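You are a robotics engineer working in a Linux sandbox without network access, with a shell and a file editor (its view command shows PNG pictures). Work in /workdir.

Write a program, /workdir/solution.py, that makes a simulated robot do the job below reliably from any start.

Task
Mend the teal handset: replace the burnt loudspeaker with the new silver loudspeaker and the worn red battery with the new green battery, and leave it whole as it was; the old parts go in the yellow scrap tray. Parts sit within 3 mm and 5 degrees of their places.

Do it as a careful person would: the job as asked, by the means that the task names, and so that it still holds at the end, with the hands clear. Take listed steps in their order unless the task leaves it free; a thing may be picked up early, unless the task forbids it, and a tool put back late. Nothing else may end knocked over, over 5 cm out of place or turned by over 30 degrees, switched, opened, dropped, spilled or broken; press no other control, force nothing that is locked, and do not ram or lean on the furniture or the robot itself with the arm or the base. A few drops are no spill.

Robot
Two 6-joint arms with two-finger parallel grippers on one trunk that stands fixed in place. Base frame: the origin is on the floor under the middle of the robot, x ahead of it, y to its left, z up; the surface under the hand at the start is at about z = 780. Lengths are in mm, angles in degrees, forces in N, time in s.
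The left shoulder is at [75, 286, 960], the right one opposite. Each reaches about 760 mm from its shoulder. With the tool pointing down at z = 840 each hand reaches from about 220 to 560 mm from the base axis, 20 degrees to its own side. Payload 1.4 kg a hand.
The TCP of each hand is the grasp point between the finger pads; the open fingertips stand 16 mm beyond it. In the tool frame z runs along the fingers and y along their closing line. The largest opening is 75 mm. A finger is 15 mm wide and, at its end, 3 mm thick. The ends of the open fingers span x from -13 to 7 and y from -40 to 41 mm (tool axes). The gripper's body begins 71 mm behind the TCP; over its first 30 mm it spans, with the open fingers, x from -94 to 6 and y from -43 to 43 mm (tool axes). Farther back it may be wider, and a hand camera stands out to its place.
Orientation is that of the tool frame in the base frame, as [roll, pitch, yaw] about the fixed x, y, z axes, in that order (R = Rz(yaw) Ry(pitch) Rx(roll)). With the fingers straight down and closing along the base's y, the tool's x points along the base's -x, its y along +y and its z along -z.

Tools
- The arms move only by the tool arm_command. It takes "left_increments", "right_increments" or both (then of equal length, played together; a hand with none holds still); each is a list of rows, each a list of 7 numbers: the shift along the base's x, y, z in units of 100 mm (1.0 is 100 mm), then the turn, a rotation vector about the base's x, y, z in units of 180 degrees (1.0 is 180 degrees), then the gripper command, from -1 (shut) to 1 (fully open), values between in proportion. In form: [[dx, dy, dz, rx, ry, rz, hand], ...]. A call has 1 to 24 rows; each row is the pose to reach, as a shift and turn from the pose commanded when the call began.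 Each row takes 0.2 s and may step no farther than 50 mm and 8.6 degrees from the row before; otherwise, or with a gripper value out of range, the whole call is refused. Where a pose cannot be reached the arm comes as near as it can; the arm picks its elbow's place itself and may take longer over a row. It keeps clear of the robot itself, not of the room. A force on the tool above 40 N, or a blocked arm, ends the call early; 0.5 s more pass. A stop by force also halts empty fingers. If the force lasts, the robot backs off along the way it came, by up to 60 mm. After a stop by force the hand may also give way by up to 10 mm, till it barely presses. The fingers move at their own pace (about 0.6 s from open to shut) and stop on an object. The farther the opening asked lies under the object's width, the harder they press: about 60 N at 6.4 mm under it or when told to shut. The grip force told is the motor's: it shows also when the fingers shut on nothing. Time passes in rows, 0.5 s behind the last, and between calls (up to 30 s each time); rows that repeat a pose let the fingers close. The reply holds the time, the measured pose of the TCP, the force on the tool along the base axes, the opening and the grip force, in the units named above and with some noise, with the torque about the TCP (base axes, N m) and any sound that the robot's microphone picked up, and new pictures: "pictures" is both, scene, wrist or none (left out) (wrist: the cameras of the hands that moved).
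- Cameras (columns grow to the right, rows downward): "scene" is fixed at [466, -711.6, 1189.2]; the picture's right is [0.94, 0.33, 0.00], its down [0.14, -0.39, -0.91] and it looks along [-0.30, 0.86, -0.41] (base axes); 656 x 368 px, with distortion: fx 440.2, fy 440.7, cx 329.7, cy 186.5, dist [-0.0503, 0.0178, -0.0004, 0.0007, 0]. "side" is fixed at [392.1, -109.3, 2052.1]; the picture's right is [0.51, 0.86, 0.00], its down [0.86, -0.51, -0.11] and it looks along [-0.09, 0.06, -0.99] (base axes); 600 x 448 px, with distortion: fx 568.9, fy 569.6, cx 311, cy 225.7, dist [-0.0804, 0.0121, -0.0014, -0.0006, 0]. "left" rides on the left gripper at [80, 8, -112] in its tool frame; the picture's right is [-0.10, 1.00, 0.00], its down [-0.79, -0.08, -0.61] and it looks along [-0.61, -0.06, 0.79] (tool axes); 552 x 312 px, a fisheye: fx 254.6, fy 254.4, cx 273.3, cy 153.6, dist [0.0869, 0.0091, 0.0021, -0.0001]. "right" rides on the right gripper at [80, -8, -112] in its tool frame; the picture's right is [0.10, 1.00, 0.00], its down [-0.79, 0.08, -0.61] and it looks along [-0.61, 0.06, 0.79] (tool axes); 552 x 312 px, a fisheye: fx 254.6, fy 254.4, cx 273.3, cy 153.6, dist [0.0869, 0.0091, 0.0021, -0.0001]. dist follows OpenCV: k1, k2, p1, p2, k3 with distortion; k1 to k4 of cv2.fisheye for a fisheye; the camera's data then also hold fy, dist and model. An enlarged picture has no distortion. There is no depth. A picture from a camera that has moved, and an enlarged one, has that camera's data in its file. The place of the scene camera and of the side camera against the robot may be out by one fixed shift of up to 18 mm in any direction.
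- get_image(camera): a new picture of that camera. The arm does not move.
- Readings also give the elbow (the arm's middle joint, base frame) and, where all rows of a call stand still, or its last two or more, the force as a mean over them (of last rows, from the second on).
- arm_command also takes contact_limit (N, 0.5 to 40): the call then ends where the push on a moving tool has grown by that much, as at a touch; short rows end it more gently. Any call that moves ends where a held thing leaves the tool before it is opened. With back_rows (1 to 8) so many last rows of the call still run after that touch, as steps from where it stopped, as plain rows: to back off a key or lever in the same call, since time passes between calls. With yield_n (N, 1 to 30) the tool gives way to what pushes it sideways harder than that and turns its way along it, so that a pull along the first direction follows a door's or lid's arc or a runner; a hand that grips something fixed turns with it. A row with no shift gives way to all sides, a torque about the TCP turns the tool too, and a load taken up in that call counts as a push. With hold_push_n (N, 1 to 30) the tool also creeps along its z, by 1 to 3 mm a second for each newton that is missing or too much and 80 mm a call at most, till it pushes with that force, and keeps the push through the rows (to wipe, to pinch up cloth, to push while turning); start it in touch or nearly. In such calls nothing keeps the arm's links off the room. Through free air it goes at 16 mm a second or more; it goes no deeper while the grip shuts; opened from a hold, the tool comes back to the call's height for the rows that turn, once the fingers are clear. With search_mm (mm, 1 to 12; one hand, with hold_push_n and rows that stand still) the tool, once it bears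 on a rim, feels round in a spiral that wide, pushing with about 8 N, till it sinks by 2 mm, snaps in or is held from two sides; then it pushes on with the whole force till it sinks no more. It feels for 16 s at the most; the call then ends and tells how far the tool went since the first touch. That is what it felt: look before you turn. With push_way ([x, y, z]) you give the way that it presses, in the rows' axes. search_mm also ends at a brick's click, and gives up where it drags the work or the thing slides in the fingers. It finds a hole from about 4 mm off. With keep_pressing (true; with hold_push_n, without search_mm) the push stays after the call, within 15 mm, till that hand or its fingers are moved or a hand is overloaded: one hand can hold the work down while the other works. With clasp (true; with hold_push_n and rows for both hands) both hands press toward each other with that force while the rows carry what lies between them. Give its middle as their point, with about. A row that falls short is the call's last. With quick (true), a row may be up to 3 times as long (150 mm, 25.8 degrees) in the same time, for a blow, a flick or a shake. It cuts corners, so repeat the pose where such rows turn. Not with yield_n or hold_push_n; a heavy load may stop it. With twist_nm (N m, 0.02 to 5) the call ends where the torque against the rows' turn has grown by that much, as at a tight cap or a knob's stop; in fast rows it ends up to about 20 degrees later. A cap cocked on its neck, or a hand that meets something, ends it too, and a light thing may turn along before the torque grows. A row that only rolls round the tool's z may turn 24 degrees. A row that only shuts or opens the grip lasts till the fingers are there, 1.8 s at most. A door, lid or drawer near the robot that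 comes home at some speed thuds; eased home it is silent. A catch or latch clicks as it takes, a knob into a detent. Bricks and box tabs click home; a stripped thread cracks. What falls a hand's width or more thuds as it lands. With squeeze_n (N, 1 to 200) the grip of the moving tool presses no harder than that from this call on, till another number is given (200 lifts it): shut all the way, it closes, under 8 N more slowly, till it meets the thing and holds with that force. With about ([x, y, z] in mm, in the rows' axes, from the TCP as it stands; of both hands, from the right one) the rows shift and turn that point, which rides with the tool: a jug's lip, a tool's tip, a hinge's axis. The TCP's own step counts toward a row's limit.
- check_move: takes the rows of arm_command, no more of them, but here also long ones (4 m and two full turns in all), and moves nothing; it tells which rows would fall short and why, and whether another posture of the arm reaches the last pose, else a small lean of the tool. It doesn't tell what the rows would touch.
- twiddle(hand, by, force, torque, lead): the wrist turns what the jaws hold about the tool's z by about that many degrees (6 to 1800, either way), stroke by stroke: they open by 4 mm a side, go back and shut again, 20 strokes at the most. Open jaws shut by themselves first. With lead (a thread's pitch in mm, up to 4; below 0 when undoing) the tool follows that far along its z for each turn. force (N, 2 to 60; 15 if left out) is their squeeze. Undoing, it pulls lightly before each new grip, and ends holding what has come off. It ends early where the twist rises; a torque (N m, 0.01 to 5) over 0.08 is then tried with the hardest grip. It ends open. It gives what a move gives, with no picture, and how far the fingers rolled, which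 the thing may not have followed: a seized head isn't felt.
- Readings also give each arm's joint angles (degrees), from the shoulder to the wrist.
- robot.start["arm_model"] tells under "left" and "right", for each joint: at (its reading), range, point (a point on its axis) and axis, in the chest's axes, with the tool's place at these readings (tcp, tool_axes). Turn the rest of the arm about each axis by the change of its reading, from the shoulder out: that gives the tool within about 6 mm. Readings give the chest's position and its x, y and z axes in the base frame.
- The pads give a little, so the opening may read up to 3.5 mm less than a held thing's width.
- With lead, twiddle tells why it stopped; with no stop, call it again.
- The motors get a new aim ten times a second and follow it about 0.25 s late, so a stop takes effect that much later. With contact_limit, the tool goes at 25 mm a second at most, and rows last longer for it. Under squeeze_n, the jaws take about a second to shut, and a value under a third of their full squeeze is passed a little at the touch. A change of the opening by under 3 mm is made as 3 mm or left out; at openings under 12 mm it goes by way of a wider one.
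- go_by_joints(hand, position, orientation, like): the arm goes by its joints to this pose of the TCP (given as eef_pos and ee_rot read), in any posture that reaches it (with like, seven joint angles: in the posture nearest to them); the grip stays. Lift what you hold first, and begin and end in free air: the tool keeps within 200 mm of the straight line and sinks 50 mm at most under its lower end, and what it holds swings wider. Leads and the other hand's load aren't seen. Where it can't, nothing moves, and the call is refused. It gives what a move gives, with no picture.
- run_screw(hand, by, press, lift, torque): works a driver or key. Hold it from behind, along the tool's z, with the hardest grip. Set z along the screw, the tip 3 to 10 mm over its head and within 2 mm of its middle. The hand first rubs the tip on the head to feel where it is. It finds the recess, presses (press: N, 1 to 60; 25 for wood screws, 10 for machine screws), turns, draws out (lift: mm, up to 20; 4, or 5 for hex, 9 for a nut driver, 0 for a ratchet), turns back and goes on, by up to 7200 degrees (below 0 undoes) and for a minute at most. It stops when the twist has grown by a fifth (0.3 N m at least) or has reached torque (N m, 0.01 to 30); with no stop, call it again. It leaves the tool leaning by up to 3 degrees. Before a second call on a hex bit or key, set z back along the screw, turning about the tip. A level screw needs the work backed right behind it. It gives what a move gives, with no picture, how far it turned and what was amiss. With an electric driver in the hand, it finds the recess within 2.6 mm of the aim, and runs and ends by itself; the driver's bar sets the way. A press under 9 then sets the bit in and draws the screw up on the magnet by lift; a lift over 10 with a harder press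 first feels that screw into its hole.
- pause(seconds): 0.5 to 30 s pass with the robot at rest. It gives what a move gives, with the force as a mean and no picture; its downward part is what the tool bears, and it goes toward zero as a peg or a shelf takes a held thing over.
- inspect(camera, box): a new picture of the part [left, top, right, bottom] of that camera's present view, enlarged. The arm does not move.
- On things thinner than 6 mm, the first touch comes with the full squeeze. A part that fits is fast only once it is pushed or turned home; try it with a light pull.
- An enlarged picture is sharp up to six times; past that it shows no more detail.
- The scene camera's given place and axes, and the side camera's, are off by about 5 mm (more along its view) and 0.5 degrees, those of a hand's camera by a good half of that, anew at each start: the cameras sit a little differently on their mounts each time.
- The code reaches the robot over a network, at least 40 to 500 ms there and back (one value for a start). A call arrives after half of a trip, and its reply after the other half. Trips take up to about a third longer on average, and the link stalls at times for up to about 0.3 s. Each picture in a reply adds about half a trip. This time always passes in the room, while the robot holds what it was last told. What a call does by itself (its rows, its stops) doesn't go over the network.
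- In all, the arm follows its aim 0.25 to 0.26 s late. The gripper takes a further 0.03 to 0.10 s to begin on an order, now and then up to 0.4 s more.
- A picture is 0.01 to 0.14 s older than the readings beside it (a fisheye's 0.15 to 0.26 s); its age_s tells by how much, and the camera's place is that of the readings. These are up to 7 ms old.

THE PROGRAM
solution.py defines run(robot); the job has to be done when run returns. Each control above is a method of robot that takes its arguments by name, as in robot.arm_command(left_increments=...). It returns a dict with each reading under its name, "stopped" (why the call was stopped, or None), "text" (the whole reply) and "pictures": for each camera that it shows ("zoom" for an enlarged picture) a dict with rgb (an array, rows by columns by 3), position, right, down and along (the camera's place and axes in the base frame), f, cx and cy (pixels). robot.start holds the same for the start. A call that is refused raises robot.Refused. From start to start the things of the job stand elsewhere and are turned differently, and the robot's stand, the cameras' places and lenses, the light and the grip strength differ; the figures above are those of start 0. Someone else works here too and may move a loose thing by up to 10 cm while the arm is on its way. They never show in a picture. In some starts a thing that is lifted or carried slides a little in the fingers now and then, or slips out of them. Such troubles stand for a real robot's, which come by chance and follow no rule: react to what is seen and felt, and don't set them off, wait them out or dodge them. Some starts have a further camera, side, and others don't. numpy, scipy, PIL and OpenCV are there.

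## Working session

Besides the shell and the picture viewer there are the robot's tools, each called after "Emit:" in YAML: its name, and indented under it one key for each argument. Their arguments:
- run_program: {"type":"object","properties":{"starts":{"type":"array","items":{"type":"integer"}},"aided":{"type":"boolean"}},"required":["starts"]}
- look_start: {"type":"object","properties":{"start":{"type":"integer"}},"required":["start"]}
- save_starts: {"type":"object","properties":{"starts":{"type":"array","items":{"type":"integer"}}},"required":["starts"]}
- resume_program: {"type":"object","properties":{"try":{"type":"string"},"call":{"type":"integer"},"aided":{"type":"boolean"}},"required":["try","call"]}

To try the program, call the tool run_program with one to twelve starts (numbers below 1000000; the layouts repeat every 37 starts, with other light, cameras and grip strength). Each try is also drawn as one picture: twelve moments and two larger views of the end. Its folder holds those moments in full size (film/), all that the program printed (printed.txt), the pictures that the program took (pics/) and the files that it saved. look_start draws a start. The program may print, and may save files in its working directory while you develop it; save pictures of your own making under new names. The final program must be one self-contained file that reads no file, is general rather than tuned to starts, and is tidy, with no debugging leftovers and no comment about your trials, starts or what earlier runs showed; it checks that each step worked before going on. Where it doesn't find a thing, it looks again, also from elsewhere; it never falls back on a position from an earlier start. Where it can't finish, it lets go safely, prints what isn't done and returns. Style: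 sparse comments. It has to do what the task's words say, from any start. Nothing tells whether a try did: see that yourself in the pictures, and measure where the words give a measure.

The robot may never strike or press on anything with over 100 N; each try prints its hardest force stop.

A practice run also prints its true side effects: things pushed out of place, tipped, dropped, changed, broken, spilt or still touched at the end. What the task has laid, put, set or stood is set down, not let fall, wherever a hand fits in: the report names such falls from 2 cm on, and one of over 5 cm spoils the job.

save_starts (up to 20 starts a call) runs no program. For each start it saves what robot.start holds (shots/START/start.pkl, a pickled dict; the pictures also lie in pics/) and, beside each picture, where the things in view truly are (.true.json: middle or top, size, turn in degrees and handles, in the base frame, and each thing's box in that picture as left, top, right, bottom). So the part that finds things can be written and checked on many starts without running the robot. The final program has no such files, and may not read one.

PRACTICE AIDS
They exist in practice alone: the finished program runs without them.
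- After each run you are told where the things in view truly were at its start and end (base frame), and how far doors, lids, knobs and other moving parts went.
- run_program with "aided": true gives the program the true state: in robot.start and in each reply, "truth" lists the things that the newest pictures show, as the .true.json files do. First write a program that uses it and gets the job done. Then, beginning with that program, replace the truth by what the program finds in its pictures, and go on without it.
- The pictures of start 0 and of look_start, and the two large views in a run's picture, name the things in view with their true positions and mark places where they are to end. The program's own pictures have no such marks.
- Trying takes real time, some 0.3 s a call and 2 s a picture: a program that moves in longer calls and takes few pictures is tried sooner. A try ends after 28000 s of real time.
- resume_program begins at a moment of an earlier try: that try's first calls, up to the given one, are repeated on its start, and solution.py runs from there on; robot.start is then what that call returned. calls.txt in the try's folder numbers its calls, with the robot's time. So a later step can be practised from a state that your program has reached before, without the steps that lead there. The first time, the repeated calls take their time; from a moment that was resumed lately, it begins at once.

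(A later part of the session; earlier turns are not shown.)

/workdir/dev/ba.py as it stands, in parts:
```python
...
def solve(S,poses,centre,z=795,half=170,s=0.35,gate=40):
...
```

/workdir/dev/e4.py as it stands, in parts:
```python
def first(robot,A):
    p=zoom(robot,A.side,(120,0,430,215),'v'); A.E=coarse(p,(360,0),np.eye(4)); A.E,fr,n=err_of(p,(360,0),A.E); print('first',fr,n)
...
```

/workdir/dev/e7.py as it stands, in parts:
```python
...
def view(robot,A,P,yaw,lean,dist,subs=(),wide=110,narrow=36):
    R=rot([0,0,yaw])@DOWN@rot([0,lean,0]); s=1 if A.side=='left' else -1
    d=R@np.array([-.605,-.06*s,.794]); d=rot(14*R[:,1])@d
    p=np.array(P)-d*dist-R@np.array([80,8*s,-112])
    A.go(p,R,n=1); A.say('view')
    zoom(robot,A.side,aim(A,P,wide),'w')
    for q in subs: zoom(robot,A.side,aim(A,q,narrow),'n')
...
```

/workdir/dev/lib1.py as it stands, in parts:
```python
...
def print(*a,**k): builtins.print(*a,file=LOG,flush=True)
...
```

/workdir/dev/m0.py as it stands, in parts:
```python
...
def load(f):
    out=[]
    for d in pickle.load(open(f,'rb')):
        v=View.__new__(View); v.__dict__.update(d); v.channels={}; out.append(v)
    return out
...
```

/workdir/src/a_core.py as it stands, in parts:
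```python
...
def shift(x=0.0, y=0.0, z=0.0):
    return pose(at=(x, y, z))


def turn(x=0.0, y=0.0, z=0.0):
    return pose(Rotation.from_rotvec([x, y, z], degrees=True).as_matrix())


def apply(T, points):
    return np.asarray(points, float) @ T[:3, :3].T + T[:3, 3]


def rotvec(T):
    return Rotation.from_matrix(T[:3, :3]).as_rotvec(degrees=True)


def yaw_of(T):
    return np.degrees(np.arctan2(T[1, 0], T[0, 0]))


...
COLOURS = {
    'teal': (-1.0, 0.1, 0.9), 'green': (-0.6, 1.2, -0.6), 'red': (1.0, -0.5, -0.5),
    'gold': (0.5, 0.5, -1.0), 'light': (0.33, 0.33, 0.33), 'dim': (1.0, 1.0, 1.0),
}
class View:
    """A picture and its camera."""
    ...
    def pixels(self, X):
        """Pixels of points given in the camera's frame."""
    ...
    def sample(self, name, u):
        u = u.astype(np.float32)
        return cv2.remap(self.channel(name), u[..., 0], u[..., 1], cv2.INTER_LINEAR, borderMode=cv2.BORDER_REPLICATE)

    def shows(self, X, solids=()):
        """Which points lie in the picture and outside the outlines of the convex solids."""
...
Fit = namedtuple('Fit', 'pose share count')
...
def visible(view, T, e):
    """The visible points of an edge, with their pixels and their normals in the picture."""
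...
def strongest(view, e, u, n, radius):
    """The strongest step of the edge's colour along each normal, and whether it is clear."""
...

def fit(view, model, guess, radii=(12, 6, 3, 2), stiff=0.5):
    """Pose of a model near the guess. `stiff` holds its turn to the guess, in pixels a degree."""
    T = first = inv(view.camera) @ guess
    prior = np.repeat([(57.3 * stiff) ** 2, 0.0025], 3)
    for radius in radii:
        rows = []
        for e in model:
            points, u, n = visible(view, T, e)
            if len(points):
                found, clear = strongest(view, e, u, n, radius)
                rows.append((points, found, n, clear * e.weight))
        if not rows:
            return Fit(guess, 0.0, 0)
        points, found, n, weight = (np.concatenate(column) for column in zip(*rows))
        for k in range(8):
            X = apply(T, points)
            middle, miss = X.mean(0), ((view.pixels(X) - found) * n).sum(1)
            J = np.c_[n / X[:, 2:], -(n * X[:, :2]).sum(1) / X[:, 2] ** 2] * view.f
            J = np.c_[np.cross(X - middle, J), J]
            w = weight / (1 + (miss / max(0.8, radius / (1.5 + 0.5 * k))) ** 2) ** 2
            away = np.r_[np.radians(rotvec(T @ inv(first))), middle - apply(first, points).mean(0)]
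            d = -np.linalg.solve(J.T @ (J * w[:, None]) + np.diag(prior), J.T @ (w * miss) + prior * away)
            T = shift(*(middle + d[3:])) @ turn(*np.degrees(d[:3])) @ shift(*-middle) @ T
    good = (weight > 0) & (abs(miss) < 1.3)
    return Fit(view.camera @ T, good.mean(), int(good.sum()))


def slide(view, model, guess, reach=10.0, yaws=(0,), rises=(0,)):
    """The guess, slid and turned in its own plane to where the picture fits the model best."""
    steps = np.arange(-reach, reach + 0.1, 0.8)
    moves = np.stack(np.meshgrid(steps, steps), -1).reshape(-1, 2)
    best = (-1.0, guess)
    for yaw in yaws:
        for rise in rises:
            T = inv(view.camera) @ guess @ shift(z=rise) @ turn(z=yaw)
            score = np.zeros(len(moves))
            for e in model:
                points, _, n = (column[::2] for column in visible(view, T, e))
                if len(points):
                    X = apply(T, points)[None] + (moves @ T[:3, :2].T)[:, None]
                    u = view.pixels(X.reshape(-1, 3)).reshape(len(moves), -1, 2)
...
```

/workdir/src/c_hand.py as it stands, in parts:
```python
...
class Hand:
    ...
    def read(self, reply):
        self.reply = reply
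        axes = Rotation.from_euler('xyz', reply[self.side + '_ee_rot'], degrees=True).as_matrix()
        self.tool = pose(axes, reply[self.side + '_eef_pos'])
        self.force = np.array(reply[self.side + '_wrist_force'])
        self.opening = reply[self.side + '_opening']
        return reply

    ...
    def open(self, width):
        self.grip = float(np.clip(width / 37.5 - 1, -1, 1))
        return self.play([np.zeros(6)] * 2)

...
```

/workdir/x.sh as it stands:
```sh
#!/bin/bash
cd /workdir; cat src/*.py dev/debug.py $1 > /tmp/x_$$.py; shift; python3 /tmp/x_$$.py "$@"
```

View /workdir/pics/m1.png

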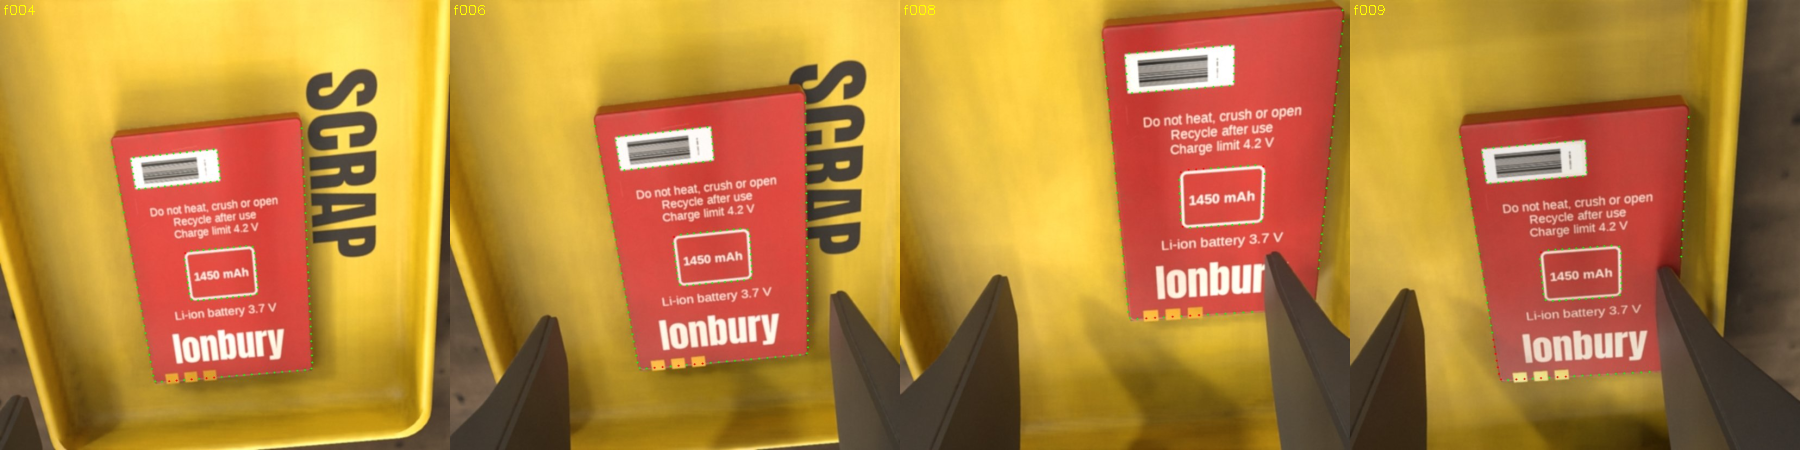

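```bash
cd /workdir && python3 - <<'E'
s=open('src/a_core.py').read()
a=s.index("def fit(")
s=s[:a]+'''def fit(view, model, guess, radii=(12, 6, 3, 2), stiff=0.5):
    """Pose of a model near the guess. `stiff` holds its turn to the guess, in pixels a degree."""
    T = first = inv(view.camera) @ guess
    prior = np.repeat([(57.3 * stiff) ** 2, 0.0025], 3)
    for radius in radii:
        rows = []
        for e in model:
            points, u, n = visible(view, T, e)
            if len(points):
                found, clear = strongest(view, e, u, n, radius)
                rows.append((points, found, n, clear * e.weight))
        if not rows:
            return Fit(guess, 0.0, 0)
        points, found, n, weight = (np.concatenate(column) for column in zip(*rows))
        for k in range(8):
            X = apply(T, points)
            middle, miss = X.mean(0), ((view.pixels(X) - found) * n).sum(1)
            J = np.c_[n / X[:, 2:], -(n * X[:, :2]).sum(1) / X[:, 2] ** 2] * view.f
            J = np.c_[np.cross(X - middle, J), J]
            w = weight / (1 + (miss / max(0.8, radius / (1.5 + 0.5 * k))) ** 2) ** 2
            away = np.r_[np.radians(rotvec(T @ inv(first))), middle - apply(first, points).mean(0)]
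            d = -np.linalg.solve(J.T @ (J * w[:, None]) + np.diag(prior), J.T @ (w * miss) + prior * away)
            T = shift(*(middle + d[3:])) @ turn(*np.degrees(d[:3])) @ shift(*-middle) @ T
    good = (weight > 0) & (abs(miss) < 1.3)
    return Fit(view.camera @ T, good.mean(), int(good.sum()))


def slide(view, model, guess, reach, step):
    """The guess, slid in its own plane to where the picture fits the model best, and the score there."""
    steps = np.arange(-reach, reach + 0.1, step)
    moves = np.stack(np.meshgrid(steps, steps), -1).reshape(-1, 2)
    T, score = inv(view.camera) @ guess, np.zeros(len(moves))
    for e in model:
        points, _, n = (column[::2] for column in visible(view, T, e))
        if len(points):
            X = apply(T, points)[None] + (moves @ T[:3, :2].T)[:, None]
            u = view.pixels(X.reshape(-1, 3)).reshape(len(moves), -1, 2)
            n = n * max(2, 0.7 * step * view.f / X[..., 2].mean())
            contrast = e.sign * (view.sample(e.channel, u - n) - view.sample(e.channel, u + n))
            score += e.weight * contrast.clip(-0.1, 0.3).sum(1)
    return score.max(), guess @ shift(*moves[score.argmax()])


def match(view, model, guess, rough=False):
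    """The best fit of a model within some millimetres of the guess, or some centimetres if that is rough."""
    middle = apply(guess, np.concatenate([e.points for e in model]).mean(0))
    ray = view.camera[:3, 3] - middle
    scale = view.f / norm(ray)
    radii = (int(np.clip(2.2 * scale, 6, 26)), int(np.clip(scale, 4, 10)), 3, 2)
    starts = [slide(view, model, guess, 4.8, 0.8)]
    if rough:
        for yaw in (-6, -3, 0, 3, 6):
            for rise in (-24, -12, 0, 12, 24):
                start = shift(*(middle + rise * ray / norm(ray))) @ turn(z=yaw) @ shift(*-middle) @ guess
                starts.append(slide(view, model, start, 14, 1.75))
    starts.sort(key=lambda start: -start[0])
    best = max((fit(view, model, start, radii) for _, start in starts[:4]), key=lambda f: f.share * f.count)
    return best if best.share > 0.95 else max(best, fit(view, model, best.pose, radii), key=lambda f: f.share * f.count)


# ---------------------------------------------------------------- finding by colour

# A patch of colour that gives a thing away: its size, and its middle in the thing's frame.
Mark = namedtuple('Mark', 'colour width length middle')


def from_above(view, centre, reach, step):
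    """The picture laid on the level plane through the centre: rows along y, columns along x."""
    steps = np.arange(-reach, reach + 0.1, step)
    grid = np.stack(np.broadcast_arrays(steps[None], steps[:, None], 0.0), -1) + centre
    X = apply(inv(view.camera), grid.reshape(-1, 3))
    u = view.pixels(X).reshape(len(steps), -1, 2).astype(np.float32)
    return cv2.remap(view.rgb, u, None, cv2.INTER_LINEAR).astype(np.float32), view.shows(X).reshape(u.shape[:2])


def patches(view, mark, centre, reach=220):
    """Poses that patches of the mark's colour and size suggest, the likeliest first."""
    step = min(2, mark.width / 12)
    rgb, seen = from_above(view, centre, reach, step)
    tint = rgb @ np.float32(COLOURS[mark.colour]) / (rgb.mean(2) + 20 if mark.colour != 'light' else 255)
    tint, found = cv2.GaussianBlur(tint, (0, 0), 0.8) * seen, []
    for level in np.arange(0.15, 1.0, 0.08):
        for contour in cv2.findContours(np.uint8(tint > level), cv2.RETR_LIST, cv2.CHAIN_APPROX_SIMPLE)[0]:
            at, size, angle = cv2.minAreaRect(contour)
            size = (np.array(size) + 1) * step
            if size[0] > size[1]:
                size, angle = size[::-1], angle + 90
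            misfit = abs(np.log(size / (mark.width, mark.length))).sum()
            misfit += max(0, 0.7 - cv2.contourArea(contour) * step ** 2 / (size - step + 1e-6).prod())
            at = np.array(at) * step - reach
            if misfit < 0.8:
                found.append((misfit + norm(at) / 500 - 0.2 * level, at, (angle + 90) % 180 - 90))
    kept = []
    for _, at, angle in sorted(found, key=lambda f: f[0]):
        if all(norm(at - other) > mark.width / 2 for other, _ in kept):
            kept.append((at, angle))
    return [shift(*centre) @ shift(*at) @ turn(z=angle) @ shift(*np.negative(mark.middle)) for at, angle in kept]
'''
open('src/a_core.py','w').write(s)
E
cat > /tmp/q7.py <<'E'
import json,glob,time
M={'teal cover':Mark('teal',55,127,(0,0,33)),'yellow scrap tray':Mark('gold',100,130,(0,0,18)),'green battery':Mark('green',42,61,(0,-9,29))}
Z={'teal cover':813,'yellow scrap tray':798,'green battery':800}
for n in range(24):
    st=pickle.load(open('/workdir/shots/%d/start.pkl'%n,'rb')); tr={}
    for f in glob.glob('/workdir/shots/%d/pics/*.true.json'%n):
        d=json.load(open(f))
        for t in (d if isinstance(d,list) else d['things']):
            if 'centre' in t: tr[t['name']]=t
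    out=''
    for name,m in M.items():
        for cam in ('scene','side'):
            if cam not in st['pictures']: out+=' '*22; continue
            c=np.array([430,0,Z[name]]) if name=='teal cover' else np.array([*tr['teal cover']['centre'][:2],Z[name]])
            P=patches(View(st['pictures'][cam]),m,c,330); e=[apply(p,m.middle)[:2]-tr[name]['centre'][:2] for p in P]; k=[i for i,x in enumerate(e) if norm(x)<45]
            out+=' | %d/%d %4.0f %4.0f %4.0f'%(k[0],len(P),*e[k[0]],(yaw_of(P[k[0]])-tr[name]['yaw'])%180-90) if k else ' | none of %d        '%len(P)
    print('%2d'%n,out)
E
./x.sh /tmp/q7.py
```

```text
 0  | 0/2    6    6    0 | 0/2   11   -9    0 | 2/5    3    0    3 | 0/3   13   -8    0 | 0/4    6   10    1 | 1/5   13  -12   -0
 1  | 0/2   33  -28    6 | 0/1    8    3    0 | 0/2   25  -23    0 | 0/3    8    3    0 | none of 3         | 1/3    8    1    1
 2  | 0/1    5    1  -24 | 0/1   -5   -5    0 | 1/5  -17   24    2 | 0/3   -4   -4    0 | 0/1  -17   17    2 | 1/3   -6   -6   -2
 3  | 0/2    5    5    2 | 0/2    6   -1    0 | 0/3    6   -3    0 | 0/3    6   -1    0 | 1/4    6   -5   -1 | 1/4    5   -3    0
 4  | 0/2   15    5    1 | 0/1   16    3    0 | 0/3   10   -5    0 | none of 3         | 1/4   10   -6   -3 | 2/4   17    2   -1
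 5  | 0/1  -12    2    2 | 0/2  -12   -6    3 | 0/2  -12  -10    0 | 0/3  -12   -5    0 | 0/1   -7   -3   -1 | 1/4  -15   -7    0
 6  | 0/2   -9  -12    0 | 0/1   -9   -2    0 | 0/3   -9  -22    1 | 0/3   -8   -1    0 | 2/4   -9    3   -0 | 1/4   -8   -4   -2
 7  | 0/2    8   -4  -24 | 0/1  -11    6    0 | 0/1  -19   16    0 | 0/2  -10    6    0 | 0/2  -24   15   -1 | 1/4  -12    5   -0
 8  | 0/2   36   -5    2 | 0/1    7    9    0 | 0/4   35   -2    2 | 0/2    7   10    0 | none of 2         | 1/5    8    9    0
 9  | 0/1   -7  -17    0 | 0/2    5   -7    0 | 0/2   -3  -14    0 | 0/4    3    8   72 | 1/2   -6  -21   33 | 1/4    5   -9   -0
10  | 0/2  -16  -15    0 | 0/1   -3  -13    0 | 0/2  -16   -1    0 | 0/1   -2  -29  -90 | 1/2  -19    1    1 | 2/3   -3  -16    1
11  | 0/2  -20   16    1 | 0/1  -17    3    0 | 1/6  -21   15    0 | 0/2  -17    5    0 | 1/3  -17   19    1 | 0/2  -18    2   -1
12  | none of 0         | 0/1    4    7    0 | 0/3    9  -21    0 | 0/3    4    8    0 | none of 3         | 0/2    5    6    2
13  | 0/2    2    0    0 | 0/1   -1    8    0 | 0/3    2    2    0 | 0/2   -1   12    0 | 1/3   -7   17   -0 | 1/2    1    6   -0
14  | 0/2   -7   10    6 | 0/2  -11    8    0 | none of 2         | 0/3  -10    6    0 | 2/5   -8   29    4 | 1/3   -7    6    0
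15  | 0/2    3    7    0 | 0/1   -5  -10    0 | 1/3    9   23   -3 | 0/5   -5  -10    0 | 1/3   17   19    1 | 1/2   -5  -11   -1
16  | 0/2    8   -7    9 | 0/1    2   -9    0 | 0/2    2  -16    0 | 0/4    3   -9    0 | 1/2    6  -22   -4 | 1/3    2  -10   -1
17  | 0/3  -11  -19   -1 | 0/2  -11   -7    0 | 0/3  -15  -22    0 | none of 1         | 2/3  -17  -33   -1 | 1/5  -11   -9   -0
18  | 1/2   -5   35    0 | 0/1   -7    5    0 | 0/2   -5  -29    0 | 0/1   -7  -10    0 | none of 4         | 1/2   -8    2    1
19  | 0/2   17   -7    0 | 0/2   12    8    0 | 0/5   13  -15    0 | 1/3   14    8    0 | 2/3   21  -14   26 | 0/2   15    7   -0
20  | 0/1    4   10    0 | 0/1    0   -9    0 | 2/4    5    5    0 | 0/3    1   -9    0 | 1/2    3   10   -0 | 0/3   -1   -9    0
21  | 0/1    7   -2    0 | 0/1    1   -6    0 | 0/2    8  -10    0 | 0/3    1   -6    0 | 2/3    9  -15   -1 | 0/3    1   -6    0
22  | 0/2    5  -24    2 | 0/2   -6  -13    0 | 0/5    1  -17    0 | 0/2   -6  -11    0 | 1/2    6  -31   -3 | 0/2   -4  -14   -0
23  | 0/1   15  -13    0 | 0/1   11   -2    0 | 0/1   14  -17    0 | 1/4   12    1    0 | 2/3   20  -31   17 | 0/5    9    0   -3
```

```bash
cd /workdir; ls; ls src dev; cat src/a_core.py
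```

```text
__pycache__
b.sh
camtool.py
dev
mont.py
ov.py
pics
runs
shots
solution.py
src
start0
x.sh
dev:
align.py
ba.py
ba2.py
debug.py
e1.py
e10.py
e11.py
e12.py
e13.py
e14.py
e15.py
e16.py
e17.py
e18.py
e19.py
e2.py
e3.py
e4.py
e5.py
e6.py
e7.py
e8.py
e9.py
fing.py
fing2.py
k2.py
k3.py
kin.py
lib0.py
lib1.py
m0.py
meas.py
orth.py
t1.py
t2.py
t3.py
t4.py
t5.py
t6.py
vis0.py

src:
a_core.py
b_models.py
c_hand.py
"""Replace the loudspeaker and the battery of the teal handset.

Poses are 4 x 4 matrices in mm. Every part is modelled where it sits in the handset: the origin is on
the table under the holder's middle, y runs towards the loudspeaker and z up. A hand's readings are
some millimetres and degrees off, so each hand steers by what its own camera sees of a thing.
"""
from collections import namedtuple

import cv2
import numpy as np
from numpy.linalg import inv, norm
from scipy.ndimage import gaussian_filter1d
from scipy.spatial.transform import Rotation

TABLE = 780.0


class Trouble(Exception):
    """A step that did not work."""


# ---------------------------------------------------------------- geometry

def pose(axes=np.eye(3), at=(0, 0, 0)):
    T = np.eye(4)
    T[:3, :3], T[:3, 3] = axes, at
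    return T


def shift(x=0.0, y=0.0, z=0.0):
    return pose(at=(x, y, z))


def turn(x=0.0, y=0.0, z=0.0):
    return pose(Rotation.from_rotvec([x, y, z], degrees=True).as_matrix())


def apply(T, points):
    return np.asarray(points, float) @ T[:3, :3].T + T[:3, 3]


def rotvec(T):
    return Rotation.from_matrix(T[:3, :3]).as_rotvec(degrees=True)


def yaw_of(T):
    return np.degrees(np.arctan2(T[1, 0], T[0, 0]))


def difference(start, end):
    """Shift and turn from one pose to another, along and about the base's axes."""
    return np.r_[end[:3, 3] - start[:3, 3], rotvec(end @ inv(start))]


def moved(start, way):
    return pose((turn(*way[3:]) @ start)[:3, :3], start[:3, 3] + way[:3])


DOWN = turn(y=180)


# ---------------------------------------------------------------- pictures

COLOURS = {
    'teal': (-1.0, 0.1, 0.9), 'green': (-0.6, 1.2, -0.6), 'red': (1.0, -0.5, -0.5),
    'gold': (0.5, 0.5, -1.0), 'light': (0.33, 0.33, 0.33), 'dim': (1.0, 1.0, 1.0),
}


class View:
    """A picture and its camera."""

    def __init__(self, picture):
        self.rgb, self.f, self.centre = picture['rgb'], picture['f'], np.array([picture['cx'], picture['cy']])
        self.lens, self.dist = picture.get('model'), picture.get('dist')
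        u, _, v = np.linalg.svd(np.array([picture['right'], picture['down'], picture['along']], float).T)
        self.camera = pose(u @ v, picture['position'])
        self.size = np.array(self.rgb.shape[1::-1])
        self.hidden = []
        self.channels = {}

    def pixels(self, X):
        """Pixels of points given in the camera's frame."""
        if self.dist is None:
            return X[:, :2] / X[:, 2:] * self.f + self.centre
        k, r = self.dist, np.maximum(norm(X[:, :2], axis=1), 1e-9)
        angle = np.arctan2(r, X[:, 2])
        if self.lens == 'fisheye':
            radius = angle * (1 + k[0] * angle ** 2 + k[1] * angle ** 4)
        else:
            t = np.tan(np.minimum(angle, 1.1))
            radius = t * (1 + k[0] * t ** 2 + k[1] * t ** 4)
        return X[:, :2] * (radius / r)[:, None] * self.f + self.centre

    def channel(self, name):
        if name not in self.channels:
            rgb = cv2.GaussianBlur(self.rgb.astype(np.float32), (0, 0), 0.7)
            if name == 'steel':
                self.channels[name] = 5 * (rgb[..., 2] - rgb[..., 0]) / (rgb[..., 2] + rgb[..., 0] + 20)
            else:
                self.channels[name] = rgb @ np.float32(COLOURS[name]) / 100
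        return self.channels[name]

    def sample(self, name, u):
        u = u.astype(np.float32)
        return cv2.remap(self.channel(name), u[..., 0], u[..., 1], cv2.INTER_LINEAR, borderMode=cv2.BORDER_REPLICATE)

    def shows(self, X, solids=()):
        """Which points lie in the picture and outside the outlines of the convex solids."""
        mask = np.zeros(self.rgb.shape[:2], np.uint8)
        for solid in list(solids) + self.hidden:
            solid = solid[solid[:, 2] > 5]
            if len(solid) > 2:
                hull = cv2.convexHull(self.pixels(solid).clip(-2e4, 2e4).astype(np.int32))
                cv2.fillConvexPoly(mask, hull, 1)
                cv2.polylines(mask, [hull], True, 1, 6)
        u = self.pixels(X)
        seen = (u > 3).all(1) & (u < self.size - 4).all(1) & (X[:, 2] > 10)
        seen[seen] = mask[u[seen, 1].astype(int), u[seen, 0].astype(int)] == 0
        return seen


# ---------------------------------------------------------------- fitting edges

# The colour channel falls (sign 1) or rises (sign -1) along `out`. `wall` keeps only the points whose
# wall faces the camera (1) or faces away (-1); `under` are solids of the same model that hide them.
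Edge = namedtuple('Edge', 'points along out channel sign wall weight under')
Fit = namedtuple('Fit', 'pose share count')


def outline(width, length, radius, middle=(0, 0), step=2.0):
    """Points and outward normals round a rectangle with rounded corners."""
    points, normals = [], []
    for k, corner in enumerate(((1, 1), (-1, 1), (-1, -1), (1, -1))):
        n = np.array([np.cos(k * np.pi / 2), np.sin(k * np.pi / 2)])
        reach, half = (width / 2, length / 2 - radius) if k % 2 == 0 else (length / 2, width / 2 - radius)
        count = int(2 * half / step + 0.5)
        for s in (np.arange(count) + 0.5) / max(count, 1):
            points.append(n * reach + np.array([-n[1], n[0]]) * (2 * s - 1) * half)
            normals.append(n)
        count = int(radius * np.pi / 2 / step + 0.5)
        for s in (np.arange(count) + 0.5) / max(count, 1):
            n = np.array([np.cos((k + s) * np.pi / 2), np.sin((k + s) * np.pi / 2)])
            points.append(np.multiply(corner, (width / 2 - radius, length / 2 - radius)) + radius * n)
            normals.append(n)
    return np.array(points) + middle, np.array(normals)


def circle(diameter, middle=(0, 0), step=1.5):
    return outline(diameter, diameter, diameter / 2, middle, step)


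def joined(outlines):
    return tuple(np.concatenate(column) for column in zip(*outlines))


def edge(shape, z, channel, sign=1, wall=0, weight=1.0, where=None, under=()):
    points, normals = shape
    keep = slice(None) if where is None else where(*points.T)
    points, normals = np.insert(points[keep], 2, z, axis=1), np.insert(normals[keep], 2, 0, axis=1)
    return Edge(points, np.cross([0, 0, 1], normals), normals, channel, sign, wall, weight, under)


def prism(width, length, radius, bottom, top, middle=(0, 0)):
    points = outline(width, length, radius, middle, 3)[0]
    return np.concatenate([np.insert(points, 2, z, axis=1) for z in (bottom, top)])


def visible(view, T, e):
    """The visible points of an edge, with their pixels and their normals in the picture."""
    keep = e.wall * ((inv(T)[:3, 3] - e.points) * e.out).sum(1) >= 0
    keep &= view.shows(apply(T, e.points), [apply(T, solid) for solid in e.under])
    points = e.points[keep]
    u = view.pixels(apply(T, points))
    n = (view.pixels(apply(T, points + 0.1 * e.along[keep])) - u)[:, ::-1] * [1, -1]
    n *= np.sign(((view.pixels(apply(T, points + 0.1 * e.out[keep])) - u) * n).sum(1))[:, None]
    return points, u, n / np.maximum(norm(n, axis=1), 1e-9)[:, None]


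def strongest(view, e, u, n, radius):
    """The strongest step of the edge's colour along each normal, and whether it is clear."""
    s = np.arange(-radius - 2, radius + 2.01, 0.5)
    grid, side = u[:, None] + n[:, None] * s[None, :, None], (n[:, ::-1] * [1, -1])[:, None]
    profile = sum(view.sample(e.channel, grid + k * side) for k in (-1.5, 0, 1.5)) / 3
    step = -2 * e.sign * gaussian_filter1d(profile, 1.5, axis=1, order=1)
    k, i = step[:, 4:-4].argmax(1) + 4, np.arange(len(u))
    a, b, c = step[i, k - 1], step[i, k], step[i, k + 1]
    offset = s[k] + 0.25 * (a - c) / np.minimum(a - 2 * b + c, -1e-6)
    return u + n * offset.clip(-radius, radius)[:, None], (b > 0.035) & (abs(offset) < radius)


def fit(view, model, guess, radii=(12, 6, 3, 2), stiff=0.5):
    """Pose of a model near the guess. `stiff` holds its turn to the guess, in pixels a degree."""
    T = first = inv(view.camera) @ guess
    prior = np.repeat([(57.3 * stiff) ** 2, 0.0025], 3)
    for radius in radii:
        rows = []
        for e in model:
            points, u, n = visible(view, T, e)
            if len(points):
                found, clear = strongest(view, e, u, n, radius)
                rows.append((points, found, n, clear * e.weight))
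        if not rows:
            return Fit(guess, 0.0, 0)
        points, found, n, weight = (np.concatenate(column) for column in zip(*rows))
        for k in range(8):
            X = apply(T, points)
            middle, miss = X.mean(0), ((view.pixels(X) - found) * n).sum(1)
            J = np.c_[n / X[:, 2:], -(n * X[:, :2]).sum(1) / X[:, 2] ** 2] * view.f
            J = np.c_[np.cross(X - middle, J), J]
            w = weight / (1 + (miss / max(0.8, radius / (1.5 + 0.5 * k))) ** 2) ** 2
            away = np.r_[np.radians(rotvec(T @ inv(first))), middle - apply(first, points).mean(0)]
            d = -np.linalg.solve(J.T @ (J * w[:, None]) + np.diag(prior), J.T @ (w * miss) + prior * away)
            T = shift(*(middle + d[3:])) @ turn(*np.degrees(d[:3])) @ shift(*-middle) @ T
    good = (weight > 0) & (abs(miss) < 1.3)
    return Fit(view.camera @ T, good.mean(), int(good.sum()))


def slide(view, model, guess, reach, step):
    """The guess, slid in its own plane to where the picture fits the model best, and the score there."""
    steps = np.arange(-reach, reach + 0.1, step)
    moves = np.stack(np.meshgrid(steps, steps), -1).reshape(-1, 2)
    T, score = inv(view.camera) @ guess, np.zeros(len(moves))
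    for e in model:
        points, _, n = (column[::2] for column in visible(view, T, e))
        if len(points):
            X = apply(T, points)[None] + (moves @ T[:3, :2].T)[:, None]
            u = view.pixels(X.reshape(-1, 3)).reshape(len(moves), -1, 2)
            n = n * max(2, 0.7 * step * view.f / X[..., 2].mean())
            contrast = e.sign * (view.sample(e.channel, u - n) - view.sample(e.channel, u + n))
            score += e.weight * contrast.clip(-0.1, 0.3).sum(1)
    return score.max(), guess @ shift(*moves[score.argmax()])


def match(view, model, guess, rough=False):
    """The best fit of a model within some millimetres of the guess, or some centimetres if that is rough."""
    middle = apply(guess, np.concatenate([e.points for e in model]).mean(0))
    ray = view.camera[:3, 3] - middle
    scale = view.f / norm(ray)
    radii = (int(np.clip(2.2 * scale, 6, 26)), int(np.clip(scale, 4, 10)), 3, 2)
    starts = [slide(view, model, guess, 4.8, 0.8)]
    if rough:
        for yaw in (-6, -3, 0, 3, 6):
            for rise in (-24, -12, 0, 12, 24):
                start = shift(*(middle + rise * ray / norm(ray))) @ turn(z=yaw) @ shift(*-middle) @ guess
                starts.append(slide(view, model, start, 14, 1.75))
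    starts.sort(key=lambda start: -start[0])
    best = max((fit(view, model, start, radii) for _, start in starts[:4]), key=lambda f: f.share * f.count)
    return best if best.share > 0.95 else max(best, fit(view, model, best.pose, radii), key=lambda f: f.share * f.count)


# ---------------------------------------------------------------- finding by colour

# A patch of colour that gives a thing away: its size, and its middle in the thing's frame.
Mark = namedtuple('Mark', 'colour width length middle')


def from_above(view, centre, reach, step):
    """The picture laid on the level plane through the centre: rows along y, columns along x."""
    steps = np.arange(-reach, reach + 0.1, step)
    grid = np.stack(np.broadcast_arrays(steps[None], steps[:, None], 0.0), -1) + centre
    X = apply(inv(view.camera), grid.reshape(-1, 3))
    u = view.pixels(X).reshape(len(steps), -1, 2).astype(np.float32)
    return cv2.remap(view.rgb, u, None, cv2.INTER_LINEAR).astype(np.float32), view.shows(X).reshape(u.shape[:2])


def patches(view, mark, centre, reach=220):
    """Poses that patches of the mark's colour and size suggest, the likeliest first."""
    step = min(2, mark.width / 12)
    rgb, seen = from_above(view, centre, reach, step)
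    tint = rgb @ np.float32(COLOURS[mark.colour]) / (rgb.mean(2) + 20 if mark.colour != 'light' else 255)
    tint, found = cv2.GaussianBlur(tint, (0, 0), 0.8) * seen, []
    for level in np.arange(0.15, 1.0, 0.08):
        for contour in cv2.findContours(np.uint8(tint > level), cv2.RETR_LIST, cv2.CHAIN_APPROX_SIMPLE)[0]:
            at, size, angle = cv2.minAreaRect(contour)
            size = (np.array(size) + 1) * step
            if size[0] > size[1]:
                size, angle = size[::-1], angle + 90
            misfit = abs(np.log(size / (mark.width, mark.length))).sum()
            misfit += max(0, 0.7 - cv2.contourArea(contour) * step ** 2 / (size - step + 1e-6).prod())
            at = np.array(at) * step - reach
            if misfit < 0.8:
                found.append((misfit + norm(at) / 500 - 0.2 * level, at, (angle + 90) % 180 - 90))
    kept = []
    for _, at, angle in sorted(found, key=lambda f: f[0]):
        if all(norm(at - other) > mark.width / 2 for other, _ in kept):
            kept.append((at, angle))
    return [shift(*centre) @ shift(*at) @ turn(z=angle) @ shift(*np.negative(mark.middle)) for at, angle in kept]
```

```bash
cd /workdir; cat src/b_models.py; cat src/c_hand.py
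```

```text
# ---------------------------------------------------------------- models

def holder_edges(under):
    jaws = outline(33.45, 152.45, 0.3, step=1)
    return [
        edge(jaws, 18.7, 'light', wall=-1, where=lambda x, y: abs(y) > 65, under=under),
        edge(jaws, 18, 'light', wall=1, weight=0.3, where=lambda x, y: (abs(y) > 65) & (abs(x) > 5), under=under),
        edge(outline(40, 127.45, 0, step=1.5), 18.7, 'light', sign=-1, wall=1, where=lambda x, y: abs(x) < 15, under=under),
        edge(outline(91.9, 176, 6.3, step=3), 11.35, 'steel', wall=-1, weight=0.3,
             where=lambda x, y: (y > 0) | (abs(x) > 9), under=under),
        edge(outline(54.1, 125.7, 7), 12.7, 'teal', wall=1, weight=0.5, where=lambda x, y: abs(x) > 19),
    ]


def pad_edges(opening):
    """The outline of the two fingertips against the teal cover, in the frame of their flat ends."""
    points, along, out = [], [], []
    for side in (1, -1):
        y = side * opening / 2
        for a, b, n, count in (((4.5, y, 0), (-4.5, y, 0), (0, -side, 0), 10),
                               ((-6.5, y, -1), (-14, y, -7.5), (0, -side, 0), 6),
                               ((5.3, y + 0.4 * side, 0), (5.3, y + 0.9 * side, 0), (1, 0, 1), 3),
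                               ((5.7, y + 1.7 * side, 0.25), (5.7, y + 2.2 * side, 0.25), (1, 0, 1), 3)):
            points += list(np.linspace(a, b, count))
            along += [np.subtract(b, a)] * count
            out += [n] * count
    return [Edge(np.array(points), np.array(along), np.array(out, float), 'teal', -1, 0, 1.0, ())]


def finger_solids(opening):
    profile = ((7, -7, 1, 4), (7, -35, -24, 9), (7, -95, -61, 30))
    solids = [np.array([(x, side * (opening / 2 + t), z) for near, far, z, thick in pair
                        for x in (near, far) for t in (-1, thick)])
              for side in (1, -1) for pair in (profile[:2], profile[1:])]
    return solids + [np.array([(x, y, z) for x in (7, -95) for y in (-60, 60) for z in (-61, -86)], float)]


def polygon(corners, step=1.5):
    """Points and outward normals along corners given anticlockwise."""
    sides = []
    for a, b in zip(np.array(corners, float), np.roll(corners, -1, axis=0)):
        count = int(norm(b - a) / step)
        sides.append((np.linspace(a, b, count + 2)[1:-1], np.tile((b - a)[::-1] * [1, -1] / norm(b - a), (count, 1))))
    return joined(sides)


def battery_edges(colour):
    return [
        edge(outline(42, 60.7, 1, (0, -8.95)), 28.8, colour, wall=-1),
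        edge(outline(16.9, 12.4, 1.2, (0.05, -11.3), 1.5), 29.1, colour, sign=-1, weight=0.5),
        edge(outline(19.4, 6.8, 0, (-7.55, 13.55), 1.5), 29.1, colour, sign=-1),
    ]


COVER_SOLID = prism(55, 126.8, 7, 24, 33)
FRAME_SOLID = np.r_[prism(54, 126, 7, 21, 23), prism(49.6, 122, 6, 19, 31)]
BATTERY_SOLID = prism(42, 60.7, 1, 23, 29, (0, -8.95))
SPEAKER_SOLID = prism(20, 20, 10, 17, 23, (0, 42))
BODY_SOLID = prism(54, 126, 7, 12, 21)

COVER = [edge(outline(55.05, 126.4, 7), 32.3, 'teal', wall=-1), edge(outline(55.1, 126.6, 7), 24.2, 'teal', wall=1)]
CONTACTS = joined([outline(3, 4.2, 0, (x, -41.9), 1.2) for x in (-15.95, -10.9, -5.9)])
FRAME = [
    edge(circle(8.35, (14.9, 40.9), 1), 31.05, 'light'),
    edge(circle(6.65, (14.9, 40.9), 1), 31.05, 'light', sign=-1),
    edge(CONTACTS, 31.05, 'gold', weight=0.5, where=lambda x, y: y < -40),
]
WELL = [
    edge(outline(41.1, 60, 1, (0, -8.9)), 22.75, 'light', wall=-1),
    edge(outline(42.7, 61.75, 0, (0, -8.8)), 31, 'light', wall=1, where=lambda x, y: (y < -23) | (y > 5)),
    edge(polygon([(0.05, -32.9), (4.1, -22.1), (-4, -22.1)]), 22.7, 'light', sign=-1),
]
RIM = [
    edge(outline(54, 126, 7, (0, 0.1)), 21, 'teal', wall=-1),
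    edge(outline(49.5, 121.6, 5.1), 20.9, 'teal', sign=-1, weight=0.5),
    edge(outline(36.2, 29.55, 0.5, (0, -4.9)), 17.05, 'light'),
]
SEAM = [edge(outline(53.6, 125.4, 7, (0.1, 0.2)), 20.6, 'teal', sign=-1, wall=1, weight=0.5)]
SOCKET = [edge(circle(24.4, (0, 42)), 19.25, 'green', sign=-1, wall=-1, under=[SPEAKER_SOLID])]
BURNT = [edge(circle(12.3, (0, 42), 1), 22.8, 'red', sign=-1), edge(circle(19.9, (0, 42), 1), 22.7, 'red', wall=-1)]
SILVER = [edge(circle(12.3, (0, 42), 0.7), 22.8, 'gold')]

CLOSED = holder_edges([BODY_SOLID, COVER_SOLID]) + COVER
FRAMED = holder_edges([BODY_SOLID, FRAME_SOLID]) + FRAME + SEAM
BARE = holder_edges([BODY_SOLID]) + RIM

# ---------------------------------------------------------------- hands

class Hand:
    """One arm. Its `pose` is that of the middle between the fingers' flat ends."""

    def __init__(self, robot, side):
        self.robot, self.side = robot, side
        self.yaw = -90 if side == 'left' else 90
        self.tip = shift(z=16)
        self.grip = 1.0
        self.read(robot.start)
        self.aim, self.samples = self.tool, 1
        self.joints = robot.start['arm_model'][side]
        self.chest = np.array(robot.start['chest position'])
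        self.eye = View(robot.start['pictures'][side])
        self.mount = inv(self.tool) @ self.eye.camera

    def read(self, reply):
        self.reply = reply
        axes = Rotation.from_euler('xyz', reply[self.side + '_ee_rot'], degrees=True).as_matrix()
        self.tool = pose(axes, reply[self.side + '_eef_pos'])
        self.force = np.array(reply[self.side + '_wrist_force'])
        self.opening = reply[self.side + '_opening']
        return reply

    @property
    def pose(self):
        return self.tool @ self.tip

    def play(self, rows, **options):
        """Rows of shift (mm) and turn (degrees) from the pose commanded now."""
        sent = [[float(v) for v in (*np.divide(row[:3], 100), *np.divide(row[3:], 180), self.grip)] for row in rows]
        reply = self.read(self.robot.arm_command(**{self.side + '_increments': sent}, **options))
        if reply['stopped'] or 'hold_push_n' in options or 'out of reach' in reply['text']:
            self.aim, self.samples = self.tool, 0
        else:
            self.aim = moved(self.aim, rows[-1])
        return reply

    def move(self, goal, step=35.0, rest=0, **options):
        """Go through free air. The joints stick and slip, so the commanded pose is averaged over moves."""
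        way = difference(self.aim, goal @ inv(self.tip))
        count = int(np.clip(np.ceil(max(norm(way[:3]) / step, norm(way[3:]) / 7.5)), 1, 24 - rest))
        reply = self.play([way * min(1, (k + 1) / count) for k in range(count + rest)], **options)
        lag = difference(self.aim, self.tool)
        self.samples = 1 if norm(lag[:3]) > 5 else min(self.samples + 1, 3)
        self.aim = moved(self.aim, lag / self.samples)
        return reply

    def open(self, width):
        self.grip = float(np.clip(width / 37.5 - 1, -1, 1))
        return self.play([np.zeros(6)] * 2)

    def shut(self, force):
        self.grip = -1.0
        return self.play([np.zeros(6)] * 3, squeeze_n=force)

    def look(self, points, margin=12):
        """An enlarged picture of these points, with the fingers marked as hiding what is behind them."""
        u = self.eye.pixels(apply(inv(self.tool @ self.mount), points))
        low = np.clip(u.min(0) - margin, 0, self.eye.size - 40)
        high = np.clip(u.max(0) + margin, low + 40, self.eye.size)
        view = View(self.robot.inspect(camera=self.side, box=[float(v) for v in (*low, *high)])['pictures']['zoom'])
        view.hidden = [apply(inv(view.camera) @ self.pose, solid) for solid in finger_solids(self.opening)]
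        return view

    def grasp(self, y, z, lean, yaw=0):
        """Pose of the fingers across a part, with their lowest corner at z."""
        return shift(0, y, z + 5.3 * abs(np.sin(np.radians(lean)))) @ turn(z=self.yaw + yaw) @ DOWN @ turn(y=-lean)

    def reaches(self, goal, spare=4.0):
        """Whether the joints can take this pose with some degrees to spare."""
        used = [j for j, (low, high) in enumerate(self.joints['range']) if high > low]
        axes, points, at, limits = (np.array(self.joints[key], float)[used] for key in ('axis', 'point', 'at', 'range'))
        rest = pose(np.transpose(self.joints['tool_axes']), self.joints['tcp'])
        goal = shift(*-self.chest) @ goal @ inv(self.tip)
        q = at.copy()
        for _ in range(60):
            T, lines = np.eye(4), []
            for axis, point, angle in zip(axes, points, q - at):
                lines.append((T[:3, :3] @ axis, apply(T, point)))
                T = T @ shift(*point) @ turn(*axis * angle) @ shift(*-point)
            T = T @ rest
            miss = np.r_[goal[:3, 3] - T[:3, 3], 3 * rotvec(goal @ inv(T))]
            if norm(miss) < 0.5:
                return bool((q > limits[:, 0] + spare).all() and (q < limits[:, 1] - spare).all())
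            J = np.array([np.r_[np.radians(np.cross(axis, T[:3, 3] - point)), 3 * axis] for axis, point in lines]).T
            q = q + np.linalg.solve(J.T @ J + 0.05 * np.eye(len(q)), J.T @ miss).clip(-15, 15)
        return False

    def lean_for(self, *places, height=40):
        """The least lean with which a part can be taken or set at all these places, and lifted."""
        for lean in range(0, 40, 2):
            if all(self.reaches(shift(z=h) @ place @ self.grasp(0, 0, lean)) for place in places for h in (0, height)):
                return lean
        return None
```

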